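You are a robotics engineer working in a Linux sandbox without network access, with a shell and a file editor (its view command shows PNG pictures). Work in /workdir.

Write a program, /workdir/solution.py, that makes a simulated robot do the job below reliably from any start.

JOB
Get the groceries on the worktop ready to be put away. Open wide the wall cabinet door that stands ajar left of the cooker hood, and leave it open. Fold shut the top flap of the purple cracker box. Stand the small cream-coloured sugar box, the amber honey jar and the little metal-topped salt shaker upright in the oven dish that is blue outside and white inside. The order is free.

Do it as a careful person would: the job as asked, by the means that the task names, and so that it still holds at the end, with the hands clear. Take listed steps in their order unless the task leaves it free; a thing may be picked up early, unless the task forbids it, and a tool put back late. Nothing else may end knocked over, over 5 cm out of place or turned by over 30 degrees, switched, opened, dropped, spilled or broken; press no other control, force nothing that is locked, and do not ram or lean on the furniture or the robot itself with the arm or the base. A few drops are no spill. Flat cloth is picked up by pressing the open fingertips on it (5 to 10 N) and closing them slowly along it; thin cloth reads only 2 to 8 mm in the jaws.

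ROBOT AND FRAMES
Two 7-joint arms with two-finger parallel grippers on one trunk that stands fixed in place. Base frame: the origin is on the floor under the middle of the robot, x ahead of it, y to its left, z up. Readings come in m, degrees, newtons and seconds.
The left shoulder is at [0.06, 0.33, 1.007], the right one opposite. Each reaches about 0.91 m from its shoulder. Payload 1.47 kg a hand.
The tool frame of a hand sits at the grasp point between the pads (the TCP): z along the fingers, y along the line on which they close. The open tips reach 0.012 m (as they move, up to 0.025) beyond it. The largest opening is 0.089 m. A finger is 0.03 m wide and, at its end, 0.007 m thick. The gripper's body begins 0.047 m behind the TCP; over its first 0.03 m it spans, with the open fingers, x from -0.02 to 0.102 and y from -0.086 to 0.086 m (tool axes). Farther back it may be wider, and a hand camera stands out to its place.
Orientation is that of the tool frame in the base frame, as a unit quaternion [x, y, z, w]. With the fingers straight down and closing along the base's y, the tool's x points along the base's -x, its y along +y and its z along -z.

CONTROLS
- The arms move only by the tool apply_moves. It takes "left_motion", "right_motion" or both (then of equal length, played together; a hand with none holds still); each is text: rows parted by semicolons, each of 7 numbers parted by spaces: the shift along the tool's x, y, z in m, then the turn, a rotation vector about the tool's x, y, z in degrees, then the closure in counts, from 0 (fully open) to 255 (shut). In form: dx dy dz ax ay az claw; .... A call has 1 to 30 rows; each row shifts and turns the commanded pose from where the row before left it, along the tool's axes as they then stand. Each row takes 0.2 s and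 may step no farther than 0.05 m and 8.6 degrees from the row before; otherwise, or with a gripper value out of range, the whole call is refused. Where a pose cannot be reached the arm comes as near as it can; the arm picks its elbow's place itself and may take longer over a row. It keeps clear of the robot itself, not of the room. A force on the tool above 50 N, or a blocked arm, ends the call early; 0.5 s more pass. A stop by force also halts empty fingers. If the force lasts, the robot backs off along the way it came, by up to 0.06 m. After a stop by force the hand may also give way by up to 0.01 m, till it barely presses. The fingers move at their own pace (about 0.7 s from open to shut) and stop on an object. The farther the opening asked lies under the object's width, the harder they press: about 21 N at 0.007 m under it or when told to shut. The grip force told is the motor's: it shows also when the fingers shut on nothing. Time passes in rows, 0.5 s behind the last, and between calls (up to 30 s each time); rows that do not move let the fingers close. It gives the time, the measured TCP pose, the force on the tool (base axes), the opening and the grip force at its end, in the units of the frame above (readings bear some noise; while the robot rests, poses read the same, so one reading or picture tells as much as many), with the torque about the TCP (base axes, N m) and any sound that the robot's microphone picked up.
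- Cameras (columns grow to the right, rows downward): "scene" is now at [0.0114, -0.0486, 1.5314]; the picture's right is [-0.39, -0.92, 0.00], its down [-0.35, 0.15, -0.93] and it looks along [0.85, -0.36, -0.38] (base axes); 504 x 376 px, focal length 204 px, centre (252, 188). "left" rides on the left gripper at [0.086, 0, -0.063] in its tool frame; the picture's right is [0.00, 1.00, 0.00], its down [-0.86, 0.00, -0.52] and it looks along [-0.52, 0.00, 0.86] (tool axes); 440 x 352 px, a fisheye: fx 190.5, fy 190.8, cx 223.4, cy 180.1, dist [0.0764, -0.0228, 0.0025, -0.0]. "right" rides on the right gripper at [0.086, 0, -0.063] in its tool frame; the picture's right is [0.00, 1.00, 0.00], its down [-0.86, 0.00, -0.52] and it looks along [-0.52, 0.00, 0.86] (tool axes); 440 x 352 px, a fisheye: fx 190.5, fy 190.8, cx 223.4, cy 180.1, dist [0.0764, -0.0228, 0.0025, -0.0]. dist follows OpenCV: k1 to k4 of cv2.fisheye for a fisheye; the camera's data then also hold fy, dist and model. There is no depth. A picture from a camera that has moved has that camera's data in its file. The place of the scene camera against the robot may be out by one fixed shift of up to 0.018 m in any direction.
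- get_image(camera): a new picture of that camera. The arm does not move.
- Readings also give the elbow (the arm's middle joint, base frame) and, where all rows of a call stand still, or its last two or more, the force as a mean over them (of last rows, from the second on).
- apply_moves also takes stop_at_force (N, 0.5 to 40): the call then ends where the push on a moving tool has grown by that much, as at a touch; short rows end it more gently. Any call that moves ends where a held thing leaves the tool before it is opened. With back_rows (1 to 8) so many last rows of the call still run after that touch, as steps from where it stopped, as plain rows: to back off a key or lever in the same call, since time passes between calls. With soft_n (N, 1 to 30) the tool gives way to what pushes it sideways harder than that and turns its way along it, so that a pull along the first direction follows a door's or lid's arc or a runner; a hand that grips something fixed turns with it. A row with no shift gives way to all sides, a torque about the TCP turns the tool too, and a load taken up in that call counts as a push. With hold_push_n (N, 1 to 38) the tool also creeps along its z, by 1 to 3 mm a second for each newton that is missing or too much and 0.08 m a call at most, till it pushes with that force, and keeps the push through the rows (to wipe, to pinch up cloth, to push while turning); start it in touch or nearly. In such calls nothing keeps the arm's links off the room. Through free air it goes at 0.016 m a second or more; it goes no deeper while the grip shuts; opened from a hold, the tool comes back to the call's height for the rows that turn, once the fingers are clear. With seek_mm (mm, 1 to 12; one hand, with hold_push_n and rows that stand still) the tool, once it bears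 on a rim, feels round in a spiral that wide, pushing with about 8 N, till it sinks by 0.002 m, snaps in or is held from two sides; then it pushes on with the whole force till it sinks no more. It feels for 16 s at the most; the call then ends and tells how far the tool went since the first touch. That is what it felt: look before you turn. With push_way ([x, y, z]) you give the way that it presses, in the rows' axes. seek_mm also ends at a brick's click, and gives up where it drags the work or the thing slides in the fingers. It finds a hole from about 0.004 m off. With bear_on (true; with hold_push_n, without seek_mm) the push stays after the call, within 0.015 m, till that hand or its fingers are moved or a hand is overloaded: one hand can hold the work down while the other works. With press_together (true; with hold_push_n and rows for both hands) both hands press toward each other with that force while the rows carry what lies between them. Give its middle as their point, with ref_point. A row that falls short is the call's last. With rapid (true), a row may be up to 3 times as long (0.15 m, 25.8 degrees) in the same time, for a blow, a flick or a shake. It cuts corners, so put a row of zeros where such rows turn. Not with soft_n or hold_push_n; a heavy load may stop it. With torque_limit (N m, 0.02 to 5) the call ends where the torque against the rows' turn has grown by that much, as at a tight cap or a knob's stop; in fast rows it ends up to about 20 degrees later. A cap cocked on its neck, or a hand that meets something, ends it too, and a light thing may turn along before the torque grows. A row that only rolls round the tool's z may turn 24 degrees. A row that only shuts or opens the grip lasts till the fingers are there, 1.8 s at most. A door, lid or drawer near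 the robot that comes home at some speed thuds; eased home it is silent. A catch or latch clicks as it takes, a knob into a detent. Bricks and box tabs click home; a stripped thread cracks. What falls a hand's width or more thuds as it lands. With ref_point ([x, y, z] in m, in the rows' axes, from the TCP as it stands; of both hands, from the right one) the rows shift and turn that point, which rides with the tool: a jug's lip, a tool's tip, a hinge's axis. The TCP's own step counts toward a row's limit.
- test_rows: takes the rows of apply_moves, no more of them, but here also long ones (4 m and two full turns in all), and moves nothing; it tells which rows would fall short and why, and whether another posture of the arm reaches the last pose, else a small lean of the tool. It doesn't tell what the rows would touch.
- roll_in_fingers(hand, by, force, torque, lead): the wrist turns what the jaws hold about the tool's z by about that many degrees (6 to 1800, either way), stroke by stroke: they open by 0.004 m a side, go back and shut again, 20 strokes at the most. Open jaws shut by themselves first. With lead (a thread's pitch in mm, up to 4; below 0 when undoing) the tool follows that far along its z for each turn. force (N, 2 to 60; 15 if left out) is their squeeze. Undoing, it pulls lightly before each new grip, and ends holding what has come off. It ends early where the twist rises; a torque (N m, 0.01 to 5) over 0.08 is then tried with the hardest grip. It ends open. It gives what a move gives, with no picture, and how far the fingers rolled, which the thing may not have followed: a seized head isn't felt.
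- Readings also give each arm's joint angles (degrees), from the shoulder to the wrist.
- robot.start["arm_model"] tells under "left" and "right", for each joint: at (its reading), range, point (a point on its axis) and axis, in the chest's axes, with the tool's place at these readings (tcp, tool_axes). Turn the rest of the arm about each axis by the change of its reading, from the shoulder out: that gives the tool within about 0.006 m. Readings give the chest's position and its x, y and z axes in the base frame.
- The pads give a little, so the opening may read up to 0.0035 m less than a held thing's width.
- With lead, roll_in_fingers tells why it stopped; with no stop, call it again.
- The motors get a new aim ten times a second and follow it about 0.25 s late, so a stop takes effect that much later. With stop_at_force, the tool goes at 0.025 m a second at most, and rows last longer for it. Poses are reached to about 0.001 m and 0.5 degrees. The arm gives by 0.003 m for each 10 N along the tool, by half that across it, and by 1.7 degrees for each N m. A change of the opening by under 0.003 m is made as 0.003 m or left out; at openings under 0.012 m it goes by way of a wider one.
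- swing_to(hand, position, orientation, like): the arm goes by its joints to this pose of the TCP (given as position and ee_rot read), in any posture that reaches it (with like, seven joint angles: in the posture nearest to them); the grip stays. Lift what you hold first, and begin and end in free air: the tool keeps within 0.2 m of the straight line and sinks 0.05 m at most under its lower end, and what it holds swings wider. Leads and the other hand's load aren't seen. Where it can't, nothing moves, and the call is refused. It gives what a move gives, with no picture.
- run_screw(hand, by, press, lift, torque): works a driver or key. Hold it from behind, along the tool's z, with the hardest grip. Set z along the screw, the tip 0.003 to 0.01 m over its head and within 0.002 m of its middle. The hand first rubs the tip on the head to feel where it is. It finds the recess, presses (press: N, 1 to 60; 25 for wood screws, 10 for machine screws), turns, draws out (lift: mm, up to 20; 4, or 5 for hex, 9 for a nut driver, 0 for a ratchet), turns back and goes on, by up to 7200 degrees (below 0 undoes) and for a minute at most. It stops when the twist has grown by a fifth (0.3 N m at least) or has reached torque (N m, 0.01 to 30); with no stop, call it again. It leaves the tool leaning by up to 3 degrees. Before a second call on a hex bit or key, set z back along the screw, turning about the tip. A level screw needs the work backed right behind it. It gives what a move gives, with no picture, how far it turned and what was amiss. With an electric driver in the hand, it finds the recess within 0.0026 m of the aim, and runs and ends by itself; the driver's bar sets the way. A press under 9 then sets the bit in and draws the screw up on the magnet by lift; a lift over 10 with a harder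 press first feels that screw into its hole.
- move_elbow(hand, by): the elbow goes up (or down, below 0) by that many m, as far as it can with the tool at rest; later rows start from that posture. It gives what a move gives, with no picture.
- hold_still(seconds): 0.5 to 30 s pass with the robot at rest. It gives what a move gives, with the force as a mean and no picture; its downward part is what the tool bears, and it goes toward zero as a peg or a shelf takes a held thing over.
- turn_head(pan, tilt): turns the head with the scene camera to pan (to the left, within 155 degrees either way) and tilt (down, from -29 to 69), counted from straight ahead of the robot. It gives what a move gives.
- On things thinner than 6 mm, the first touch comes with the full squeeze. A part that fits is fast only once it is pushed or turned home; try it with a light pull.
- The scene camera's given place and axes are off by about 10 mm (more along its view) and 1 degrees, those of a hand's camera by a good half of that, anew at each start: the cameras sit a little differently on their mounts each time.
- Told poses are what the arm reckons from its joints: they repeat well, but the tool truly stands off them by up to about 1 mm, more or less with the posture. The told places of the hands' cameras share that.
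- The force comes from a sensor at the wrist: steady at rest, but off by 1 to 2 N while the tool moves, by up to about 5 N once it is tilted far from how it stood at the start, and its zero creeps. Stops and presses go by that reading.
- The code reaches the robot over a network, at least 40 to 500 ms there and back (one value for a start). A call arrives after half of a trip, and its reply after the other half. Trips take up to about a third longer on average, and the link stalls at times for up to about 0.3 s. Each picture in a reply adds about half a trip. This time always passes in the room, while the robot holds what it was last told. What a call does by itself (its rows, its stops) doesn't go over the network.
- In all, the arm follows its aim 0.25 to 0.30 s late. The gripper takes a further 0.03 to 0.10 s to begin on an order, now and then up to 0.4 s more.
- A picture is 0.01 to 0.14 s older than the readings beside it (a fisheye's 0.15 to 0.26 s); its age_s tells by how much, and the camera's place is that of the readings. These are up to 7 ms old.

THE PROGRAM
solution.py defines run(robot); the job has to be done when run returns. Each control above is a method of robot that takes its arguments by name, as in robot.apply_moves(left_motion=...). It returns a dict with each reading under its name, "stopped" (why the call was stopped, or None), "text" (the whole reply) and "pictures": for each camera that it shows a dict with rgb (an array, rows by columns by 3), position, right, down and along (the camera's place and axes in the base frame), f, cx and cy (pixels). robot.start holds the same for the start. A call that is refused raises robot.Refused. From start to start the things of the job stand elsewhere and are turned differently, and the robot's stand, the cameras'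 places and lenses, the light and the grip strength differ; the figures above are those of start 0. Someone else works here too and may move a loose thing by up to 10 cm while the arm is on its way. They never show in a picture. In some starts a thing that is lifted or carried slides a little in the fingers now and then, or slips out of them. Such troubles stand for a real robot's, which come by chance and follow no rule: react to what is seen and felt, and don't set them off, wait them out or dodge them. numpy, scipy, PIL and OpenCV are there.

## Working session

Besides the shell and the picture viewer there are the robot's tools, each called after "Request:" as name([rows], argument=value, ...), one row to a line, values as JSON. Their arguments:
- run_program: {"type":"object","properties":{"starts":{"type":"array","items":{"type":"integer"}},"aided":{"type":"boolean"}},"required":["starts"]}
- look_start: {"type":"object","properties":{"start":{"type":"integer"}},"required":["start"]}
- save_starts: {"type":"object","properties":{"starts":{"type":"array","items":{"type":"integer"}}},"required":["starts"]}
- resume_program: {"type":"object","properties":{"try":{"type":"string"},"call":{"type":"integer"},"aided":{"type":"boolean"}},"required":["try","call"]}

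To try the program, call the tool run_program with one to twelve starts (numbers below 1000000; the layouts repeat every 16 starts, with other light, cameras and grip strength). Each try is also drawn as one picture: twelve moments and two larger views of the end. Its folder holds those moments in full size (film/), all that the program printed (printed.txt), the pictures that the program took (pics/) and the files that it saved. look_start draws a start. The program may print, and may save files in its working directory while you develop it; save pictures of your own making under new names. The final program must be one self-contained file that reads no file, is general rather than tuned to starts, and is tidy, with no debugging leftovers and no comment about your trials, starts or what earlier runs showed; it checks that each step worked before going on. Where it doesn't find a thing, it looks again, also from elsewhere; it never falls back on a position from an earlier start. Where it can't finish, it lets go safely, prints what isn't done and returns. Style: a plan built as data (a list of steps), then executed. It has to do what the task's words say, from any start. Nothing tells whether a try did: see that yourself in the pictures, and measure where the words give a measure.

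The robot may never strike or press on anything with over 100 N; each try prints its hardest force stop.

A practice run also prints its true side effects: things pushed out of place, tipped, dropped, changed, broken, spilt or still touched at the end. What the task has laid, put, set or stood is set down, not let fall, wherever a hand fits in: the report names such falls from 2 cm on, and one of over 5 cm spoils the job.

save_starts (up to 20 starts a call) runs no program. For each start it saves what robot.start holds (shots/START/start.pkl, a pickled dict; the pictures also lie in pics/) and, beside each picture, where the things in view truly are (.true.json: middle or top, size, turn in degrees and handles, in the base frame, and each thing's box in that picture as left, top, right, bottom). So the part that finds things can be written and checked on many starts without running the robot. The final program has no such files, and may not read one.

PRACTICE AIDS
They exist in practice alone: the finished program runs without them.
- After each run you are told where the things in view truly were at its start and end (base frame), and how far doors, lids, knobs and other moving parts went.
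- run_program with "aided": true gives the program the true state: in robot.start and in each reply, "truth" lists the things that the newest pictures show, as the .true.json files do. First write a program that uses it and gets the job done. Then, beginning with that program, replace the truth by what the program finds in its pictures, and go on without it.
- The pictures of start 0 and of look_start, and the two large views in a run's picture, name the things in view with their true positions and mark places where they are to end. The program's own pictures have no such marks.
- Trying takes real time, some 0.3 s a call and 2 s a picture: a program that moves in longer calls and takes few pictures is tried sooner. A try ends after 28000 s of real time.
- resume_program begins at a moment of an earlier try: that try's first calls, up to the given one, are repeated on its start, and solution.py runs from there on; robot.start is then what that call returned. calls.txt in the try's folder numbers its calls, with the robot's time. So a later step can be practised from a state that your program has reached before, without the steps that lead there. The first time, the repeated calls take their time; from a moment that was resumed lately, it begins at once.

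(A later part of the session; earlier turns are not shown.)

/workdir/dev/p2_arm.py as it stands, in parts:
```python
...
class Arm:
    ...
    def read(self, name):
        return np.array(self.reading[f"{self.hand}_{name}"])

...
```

```bash
cd /workdir; sed -n 1270,1690p solution.py
```

```text
# From where each hand looks over the worktop (place, heading and tilt): first as a rule,
# then if something is still missing.
LOOKOUTS = {
    "right": ([((0.35, -0.33, 1.26), 0, 42), ((0.35, -0.58, 1.26), -15, 48),
               ((0.53, -0.46, 1.24), 15, 60), ((0.54, -0.17, 1.25), 0, 48),
               ((0.36, -0.08, 1.27), 30, 40)],
              [((0.52, 0.0, 1.27), 20, 35), ((0.64, -0.28, 1.22), 0, 50),
               ((0.52, -0.64, 1.23), 25, 45), ((0.32, -0.46, 1.23), 0, 25),
               ((0.32, -0.2, 1.23), 10, 25)]),
    "left": ([((0.50, 0.44, 1.28), -45, 52), ((0.34, 0.14, 1.29), -15, 48),
              ((0.31, 0.36, 1.28), -15, 52)],
             [((0.55, 0.2, 1.3), -20, 35), ((0.42, 0.52, 1.27), -60, 55),
              ((0.30, 0.33, 1.28), 0, 35)]),
}
WIDE_OPEN = 88              # the least angle at which the door counts as wide open


class Job:
    """The robot at work in the kitchen."""

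    def __init__(self, robot):
        self.robot, self.kitchen = robot, Kitchen()
        self.left, self.right = Arm(robot, "left"), Arm(robot, "right")
        self.order = list(GROCERIES)
        self.load = None            # the Transfer of the thing in the right hand
        self.set_down = set()       # the things that the hand has stood in the dish
        self.sugar_shut = True      # whether the sugar box's flap is known to be home

    # Moving

    def go(self, arm, goal, onward=(), stride=0.035):
        """Takes the hand, with what it holds, round everything to the goal, in a
        posture from which it can go on through the onward poses."""
        if (goal[2, 2] > 0.34) != (arm.pose[2, 2] > 0.34):
            rests = [tool_pose([0.48, arm.shoulder[1], 1.26], 0, 58),
                     tool_pose([0.42, arm.shoulder[1], 1.34], 0, 116)]
            first, second = rests[::-1] if arm.pose[2, 2] > 0.34 else rests
            self.go(arm, first)
            arm.relax()
            arm.move(second)
        on_tool, loaded = hand_balls(arm.opening), arm is self.right and self.load is not None
        if loaded:
            on_tool = np.vstack([on_tool, carried(np.linalg.inv(self.load.grasp), skin(self.load.name))])
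        solids = self.kitchen.solids(without=[self.load.name] if loaded else [])
        if route := find_route(arm, goal, onward, on_tool, solids, loaded):
            arm.move(*route, stride=stride)
        elif not loaded and (postures := find_swing(arm, goal, onward, on_tool, solids)):
            arm.swing(*postures)
        else:
            raise NoWay(f"the {arm.hand} arm has no clear way")

    def rest(self, arm):
        """Brings the hand up in front of its shoulder, with the arm untwisted."""
        self.go(arm, tool_pose([0.48, arm.shoulder[1], 1.26], 0, 58))
        arm.relax()

    def wake(self):
        """Turns the hands round so that their cameras face the worktop."""
        for arm in (self.right, self.left):
            if abs(hand_heading(arm.pose)) > 120:
                side, place = np.sign(arm.shoulder[1]), where(arm.pose)
                arm.move(tool_pose(place + [0, 0, 0.01], -120 * side, 0),
                         tool_pose(place + [0.03, 0, 0.04], 0, 25) @ turn(Z, 50 * side), stride=0.04)

    # Looking

    def look(self, arm):
        arm.wait(0.5)
        picture = self.robot.get_image(camera=arm.hand)["pictures"][arm.hand]
        balls = np.vstack([each.body(each.joints, hand_balls(each.opening))[0]
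                           for each in (self.left, self.right)])
        return View(picture, np.eye(4) if arm.mount is None else arm.mount, arm.pose, balls)

    def tour(self, arm, lookouts):
        """Views from those of the lookouts that the hand can get to."""
        views = []
        for lookout in lookouts:
            with suppress(NoWay):
                self.go(arm, tool_pose(*lookout), stride=0.04)
                views.append(self.look(arm))
        if not views:
            raise NoWay(f"the {arm.hand} hand gets to no lookout")
        return views

    def survey(self, names=(DISH, CRACKERS, SUGAR, HONEY, SALT)):
        """Finds the things anew; it looks from further places for those that it misses."""
        views = {self.right: [], self.left: []}
        finders = {name: self.left if name == CRACKERS else self.right for name in names}
        for further in (0, 1):
            for arm in views:
                if any(finders[name] is arm for name in names):
                    arm.grip(0)
                    views[arm] += self.tour(arm, LOOKOUTS[arm.hand][further])
                    if arm.mount is None:
                        arm.mount = calibrate(views[arm])
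                    if self.kitchen.cabinet is None:
                        self.kitchen.cabinet = find_cabinet(views[arm])
            if self.kitchen.cabinet is not None:
                names = [name for name in names if not self.find(name, views[finders[name]])]

    def find(self, name, views):
        """Searches the whole worktop for the thing, unless it stands where it was set down."""
        kitchen = self.kitchen
        if self.stands_in_dish(name):
            known = assess(kitchen, name, views)
            if known.shown < 1 or known.quality > FAINT:
                return True
        pose = search(kitchen, name, views)
        if pose is None:
            kitchen.things.pop(name, None)
            return False
        kitchen.things[name] = pose
        if name == CRACKERS:
            kitchen.flap_angle = measure_flap(kitchen, views)
        return True

    def nearby(self, name, views):
        """The best sighting of the thing near its known pose, and how far that is from it."""
        known = self.pose_of(name)
        stance = shift(-where(known)) @ known
        sighting = locate(self.kitchen, name, views, where(known), (0.12, 0.12), stance)
        return sighting, np.abs(carried(sighting.pose, skin(name)) - carried(known, skin(name))).max()

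    def track(self, name, views):
        """Finds the thing again near where it was, and tells how far it has moved."""
        sighting, distance = self.nearby(name, views)
        if sighting.shown < 0.15 or sighting.quality < FAINT:
            raise Setback(f"the {name} is no longer where it was")
        self.kitchen.things[name] = sighting.pose
        return distance

    def has_moved(self, name, views):
        """Whether the views clearly show the thing beside its known place."""
        known = assess(self.kitchen, name, views)
        if known.shown < 0.15:
            return False
        sighting, distance = self.nearby(name, views)
        return (distance > 0.015 and sighting.shown > 0.15 and known.score < 0.8 * sighting.score
                and sighting.quality > max(known.quality + 0.12, CLEAR))

    def look_down_on(self, name):
        """Tracks the thing from above and returns the views."""
        place = where(self.pose_of(name))
        heading = heading_of(place - self.right.shoulder)
        lookouts = [(where(shift(place) @ turn(Z, heading) @ shift([-back, 0, 0.13])), heading, tilt)
                    for back, tilt in ((0.09, 60), (0.02, 42))]
        views = self.tour(self.right, lookouts)
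        self.track(name, views)
        return views

    def pose_of(self, name):
        if name not in self.kitchen.things:
            raise Setback(f"the {name} was not found")
        return self.kitchen.things[name]

    def look_at_door(self):
        """Measures the door's angle, from further places if it does not show clearly."""
        if self.kitchen.cabinet is None:
            raise Setback("the cabinet was not found")
        x, y, _ = where(self.kitchen.cabinet)
        self.right.grip(0)
        views = []
        for offsets in ((0.42, 0.22), (0.55, 0.32, 0.1)):
            views += self.tour(self.right, [((max(x - 0.33, 0.35), y + offset, 1.32), -70 * offset, 122)
                                            for offset in offsets])
            angle, clarity = find_door(views, self.kitchen.cabinet)
            if clarity > 0.2:
                self.kitchen.door_angle = angle
                return
        raise Setback("the door does not show clearly")

    # The flap

    def flap_is_shut(self):
        return CRACKERS in self.kitchen.things and self.kitchen.flap_angle == 0

    def fold_flap(self):
        """A fingertip sweeps the flap forward and down, and presses its tab home."""
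        arm = self.left

        def fingertip_at(angle, lift):
            length, _, height, _ = SHAPES[CRACKERS]
            hinge = self.pose_of(CRACKERS) @ shift([length / 2, 0, height / 2])
            tip = apply(turn(Y, angle), np.array([-0.046 * X]))[0] + lift * Z
            return fingertip_on(hinge @ tool_pose(tip, 0, 35))

        arm.grip(0)
        for _ in range(3):
            self.go(arm, fingertip_at(60, 0.1) @ shift([-0.07, 0, 0]) @ turn(Y, 15))
            views = [self.look(arm)]
            self.go(arm, fingertip_at(60, 0.09))
            if self.track(CRACKERS, [*views, self.look(arm)]) < 0.015:
                break
        start = max(self.kitchen.flap_angle + 30, 100)
        arm.move(fingertip_at(start, 0.04),
                 *[fingertip_at(angle, 0.004) for angle in np.linspace(start, 8, 6)], stride=0.006)
        if not arm.move(fingertip_at(0, -0.012), stride=0.0015, feel=4):
            raise Setback("the finger missed the flap")
        arm.move(fingertip_at(0, 0.03), fingertip_at(60, 0.09), stride=0.015)
        self.survey([CRACKERS])

    # The groceries

    def stands_in_dish(self, name):
        return (name in self.set_down and {name, DISH} <= set(self.kitchen.things)
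                and in_dish(self.kitchen, name))

    def choose_order(self):
        names = [name for name in GROCERIES if name in self.kitchen.things]
        if names and DISH in self.kitchen.things:
            transfers = plan_transfers(self.right, self.kitchen, list(itertools.permutations(names)),
                                       spots_in_dish(self.kitchen))
            self.order = [transfer.name for transfer in transfers] + sorted(set(GROCERIES) - set(names))

    def plan_transfer(self, name, held=None):
        """How to bring the thing into the dish, leaving room for those that are to follow."""
        self.pose_of(name), self.pose_of(DISH)
        waiting = [other for other in self.order if other != name and other in self.kitchen.things
                   and not self.stands_in_dish(other)]
        for transfer in ways_to_move(self.right, self.kitchen, (name, *waiting), held):
            if transfer.cost < HOPELESS / 4:
                return transfer
        raise NoWay(f"there is no way to bring the {name} into the dish")

    def line_up(self, name):
        """Plans the thing's transfer and brings the open fingers up to it, looking on the way
        whether it and its neighbours are still in their places. A lying thing is hard to
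        make out from its end, so it is first looked at from above."""
        arm, things = self.right, self.kitchen.things
        for attempt in range(5):
            arm.grip(spread(name, APPROACH))
            overhead = [] if upright(self.pose_of(name)) else self.look_down_on(name)
            tolerance = 0.016 if overhead else 0.008
            transfer = self.plan_transfer(name)
            grasp = things[name] @ transfer.grasp
            self.go(arm, grasp @ shift(-STAND_OFF * Z), [grasp, shift(0.03 * Z) @ grasp])
            views = [*overhead, self.look(arm)]
            if self.track(name, views) > tolerance or self.pat(name):
                continue
            if attempt == 0 and any(self.has_moved(other, views) for other in things
                                    if other != name and not self.stands_in_dish(other)):
                self.survey()
                continue
            arm.move(things[name] @ transfer.grasp @ shift(-STAND_OFF / 2 * Z), stride=0.015)
            if self.track(name, [*overhead, self.look(arm)]) < tolerance:
                return transfer
            arm.move(arm.pose @ shift(-STAND_OFF / 2 * Z), stride=0.015)
        raise Setback(f"the {name} does not stay in one place")

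    def pick_up(self, name):
        arm, things, transfer = self.right, self.kitchen.things, self.line_up(name)
        grasp = things[name] @ transfer.grasp
        if arm.move(grasp @ shift(-0.04 * Z), grasp, stride=0.005, feel=6):
            raise Setback(f"the fingers bumped into something by the {name}")
        self.set_down.discard(name)
        self.sugar_shut &= name != SUGAR
        arm.grip(0)
        if abs(arm.opening - SHAPES[name][1] + 0.002) > 0.006:
            raise Setback(f"the fingers did not close on the {name}")
        arm.grip(arm.opening - 0.008)
        self.load = replace(transfer, place=things[name])
        arm.move(shift(0.02 * Z) @ grasp, stride=0.007)
        return transfer

    def carry(self, place):
        """Brings the load to just above the place."""
        tool = place @ self.load.grasp
        self.go(self.right, above(place, self.load.name) @ self.load.grasp,
                [tool, tool @ shift(-STAND_OFF * Z)], stride=0.018)

    def put_down(self, place):
        """Lowers the load till it stands (sooner, if it has slid down in the fingers),
        lets go of it and draws the hand back."""
        arm, name = self.right, self.load.name
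        tool = place @ self.load.grasp
        if arm.move(shift(0.044 * Z) @ tool, stride=0.005, feel=5):
            raise Setback(f"something is in the way of the {name}")
        if not arm.move(shift(-0.03 * Z) @ tool, stride=0.002, feel=3.5) and not arm.holding:
            raise Setback(f"the {name} has slipped from the fingers")
        arm.grip(spread(name, RELEASE))
        self.load, self.kitchen.things[name] = None, place
        arm.move(arm.pose @ shift(-STAND_OFF * Z), stride=0.012)

    def pat(self, name):
        """The pads lift the sugar box's flap if the box slides between them, so it is pressed
        home once the box has been held. Tells whether there was such a flap to press."""
        if name != SUGAR or self.sugar_shut or not upright(self.pose_of(name)):
            return False
        arm = self.right
        top = where(self.pose_of(name)) + Z * SHAPES[name][2] / 2
        touching = fingertip_on(shift(top - where(arm.pose)) @ arm.pose)
        arm.grip(0)
        self.go(arm, shift(0.035 * Z) @ touching, [touching])
        if not arm.move(shift(-0.01 * Z) @ touching, stride=0.002, feel=3.5):
            raise Setback(f"the {name} does not stand where it was set down")
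        arm.move(shift(0.035 * Z) @ touching, stride=0.012)
        self.sugar_shut = True
        return True

    def stand_in_dish(self, name):
        arm = self.right
        self.rest(arm)
        transfer = self.pick_up(name)
        for _ in range(3):
            self.carry(transfer.place)
            self.kitchen.things[name] = arm.pose @ np.linalg.inv(transfer.grasp)
            views = [self.look(arm)]
            if not self.has_moved(DISH, views):
                break
            if self.set_down:
                raise Setback(f"the {DISH} has been moved")
            self.track(DISH, views)
            transfer = self.plan_transfer(name, transfer.grasp)
        self.put_down(transfer.place)
        self.set_down.add(name)
        views = [self.look(arm)]
        self.pat(name)
        self.rest(arm)
        if assess(self.kitchen, name, [*views, self.look(arm)]).quality < FAINT:
            self.survey([DISH, SUGAR, HONEY, SALT])

    # The door

    def door_is_open(self):
        return (self.kitchen.door_angle or 0) >= WIDE_OPEN

    def open_door(self):
        """The shut fingers reach behind the door's edge and swing it round to its stop."""
        arm, kitchen = self.right, self.kitchen
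        self.look_at_door()
        pushing, start = plan_door_push(arm, kitchen), kitchen.door_angle
        arc = [pushing(angle) for angle in np.linspace(start, DOOR_STOP, 8)]
        self.go(arm, pushing(start, 0.06, 0.08), arc)
        if arm.move(pushing(start, 0.06), stride=0.005, feel=6):
            raise Setback("the fingers did not get behind the door")
        if not arm.move(*[pushing(angle) for angle in np.linspace(start, 90, 12)], stride=0.005, feel=8):
            arm.move(*[pushing(DOOR_STOP + more) for more in (-5, 0, 5)], stride=0.002, feel=4)
        eased = arm.pose @ np.linalg.inv(pushing(DOOR_STOP)) @ pushing(DOOR_STOP - 10, 0.05)
        arm.move(eased, eased @ shift(-0.06 * Z), stride=0.015)
        kitchen.door_angle = DOOR_STOP
        self.look_at_door()

    # Setbacks

    def let_go(self):
        """Puts back what the hand still holds, and draws both hands clear."""
        arm = self.right
        with suppress(Setback):
            arm.wait(1.0)
            if self.load and arm.holding:
                arm.move(shift(0.02 * Z) @ arm.pose, stride=0.01)
                self.carry(self.load.place)
                self.put_down(self.load.place)
        with suppress(Setback):
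            if self.load and arm.holding:
                arm.move(shift(Z * (WORKTOP + 0.02 - arm.pose[2, 3])) @ arm.pose, stride=0.003, feel=3.5)
        if self.load:
            self.kitchen.things.pop(self.load.name, None)
            self.load = None
        for arm in (self.left, self.right):
            with suppress(Setback):
                if arm.opening > 0.01:
                    arm.grip(FULL_OPENING)
                if not 1.2 < arm.pose[2, 3] < 1.4:
                    arm.move(find_retreat(arm, self.kitchen.solids()), stride=0.012)


@dataclass
class Step:
    aim: str
    is_done: Callable[[], bool]
    do: Callable[[], None]
    tries: int = 3


def make_plan(job):
    """The job as a list of steps."""
    return [Step("fold the cracker box's flap shut", job.flap_is_shut, job.fold_flap),
            *[Step(f"stand the {name} in the oven dish", partial(job.stands_in_dish, name),
                   partial(job.stand_in_dish, name), tries=6) for name in job.order],
            Step("open the cabinet door wide", job.door_is_open, job.open_door)]


def carry_out(job, step):
    """Tries the step till it is done, clearing up and looking again after each setback."""
    for _ in range(step.tries):
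        if step.is_done():
            return
        try:
            step.do()
        except Setback as setback:
            print(f"Setback in trying to {step.aim}: {setback}.")
            job.let_go()
            with suppress(Setback):
                job.survey()
            if isinstance(setback, NoWay):
                return


def run(robot):
    job = Job(robot)
    with suppress(Setback):
        job.wake()
        job.survey()
        job.look_at_door()
        job.rest(job.right)
        job.choose_order()
    plan = make_plan(job)
    for _ in range(3):
        for step in plan:
            carry_out(job, step)
        with suppress(Setback):
            job.survey()
        if all(step.is_done() for step in plan):
            break
    for step in plan:
        print("Done:" if step.is_done() else "NOT DONE:", step.aim)
```

```bash
cd /workdir/dev; cat build.sh; tail -c 200 p2_arm.py | cat -A | tail -5; head -c 200 p3_planning.py | cat -A | head -4; python3 - <<'E'
import re
s=open('/workdir/solution.py').read()
for m in re.finditer(r'\n{4,}',s): print(s[:m.start()].count('\n')+1)
E
```

```text
cd /workdir; cat dev/p1_geometry.py dev/p2_arm.py dev/p3_planning.py dev/p4a_views.py dev/p4b_finding.py dev/p5_job.py > dev/clean.py
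if [ "$1" = spy ]; then cat dev/clean.py dev/p9_spy.py > solution.py; else cp dev/clean.py solution.py; fi
python3 -c "import solution"
            self._send(np.zeros((1, 6)))$
$
    def wait(self, seconds):$
        self._call(self.robot.hold_still, seconds=seconds)$
$
$
$
# -------------------------------------------------------------------- planning$
$
455
```

```bash
cd /workdir/dev; python3 - <<'E'
p='p2_arm.py'; s=open(p).read().rstrip('\n')+'\n'; open(p,'w').write(s)
p='p3_planning.py'; s='\n\n'+open(p).read().lstrip('\n'); open(p,'w').write(s)
E
sh build.sh; cd ..; sed -n 452,460p solution.py; python3 - <<'E'
import ast,re
s=open('/workdir/solution.py').read()
t=ast.parse(s)
names={}
for n in ast.walk(t):
    if isinstance(n,(ast.FunctionDef,ast.ClassDef)): names[n.name]=n.lineno
for n in t.body:
    if isinstance(n,ast.Assign):
        for x in ast.walk(n.targets[0]):
            if isinstance(x,ast.Name): names[x.id]=n.lineno
    if isinstance(n,(ast.Import,ast.ImportFrom)):
        for a in n.names: names[(a.asname or a.name)]=n.lineno
for k,l in names.items():
    if len(re.findall(r'\b'+re.escape(k)+r'\b',s))<2: print('unused',k,l)
print(max(map(len,s.splitlines())), re.findall(r'(?i)truth|open\(|pickle|debug|trial\b|start \d',s))
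E
md5sum solution.py
```

```text
            self._send(np.zeros((1, 6)))

    def wait(self, seconds):
        self._call(self.robot.hold_still, seconds=seconds)


# -------------------------------------------------------------------- planning

LEAST_GAP, EASY_GAP = 0.005, 0.045
unused run 1669
107 ['open(']
a97f926aa640a70024e3e623a828f05c  solution.py
```

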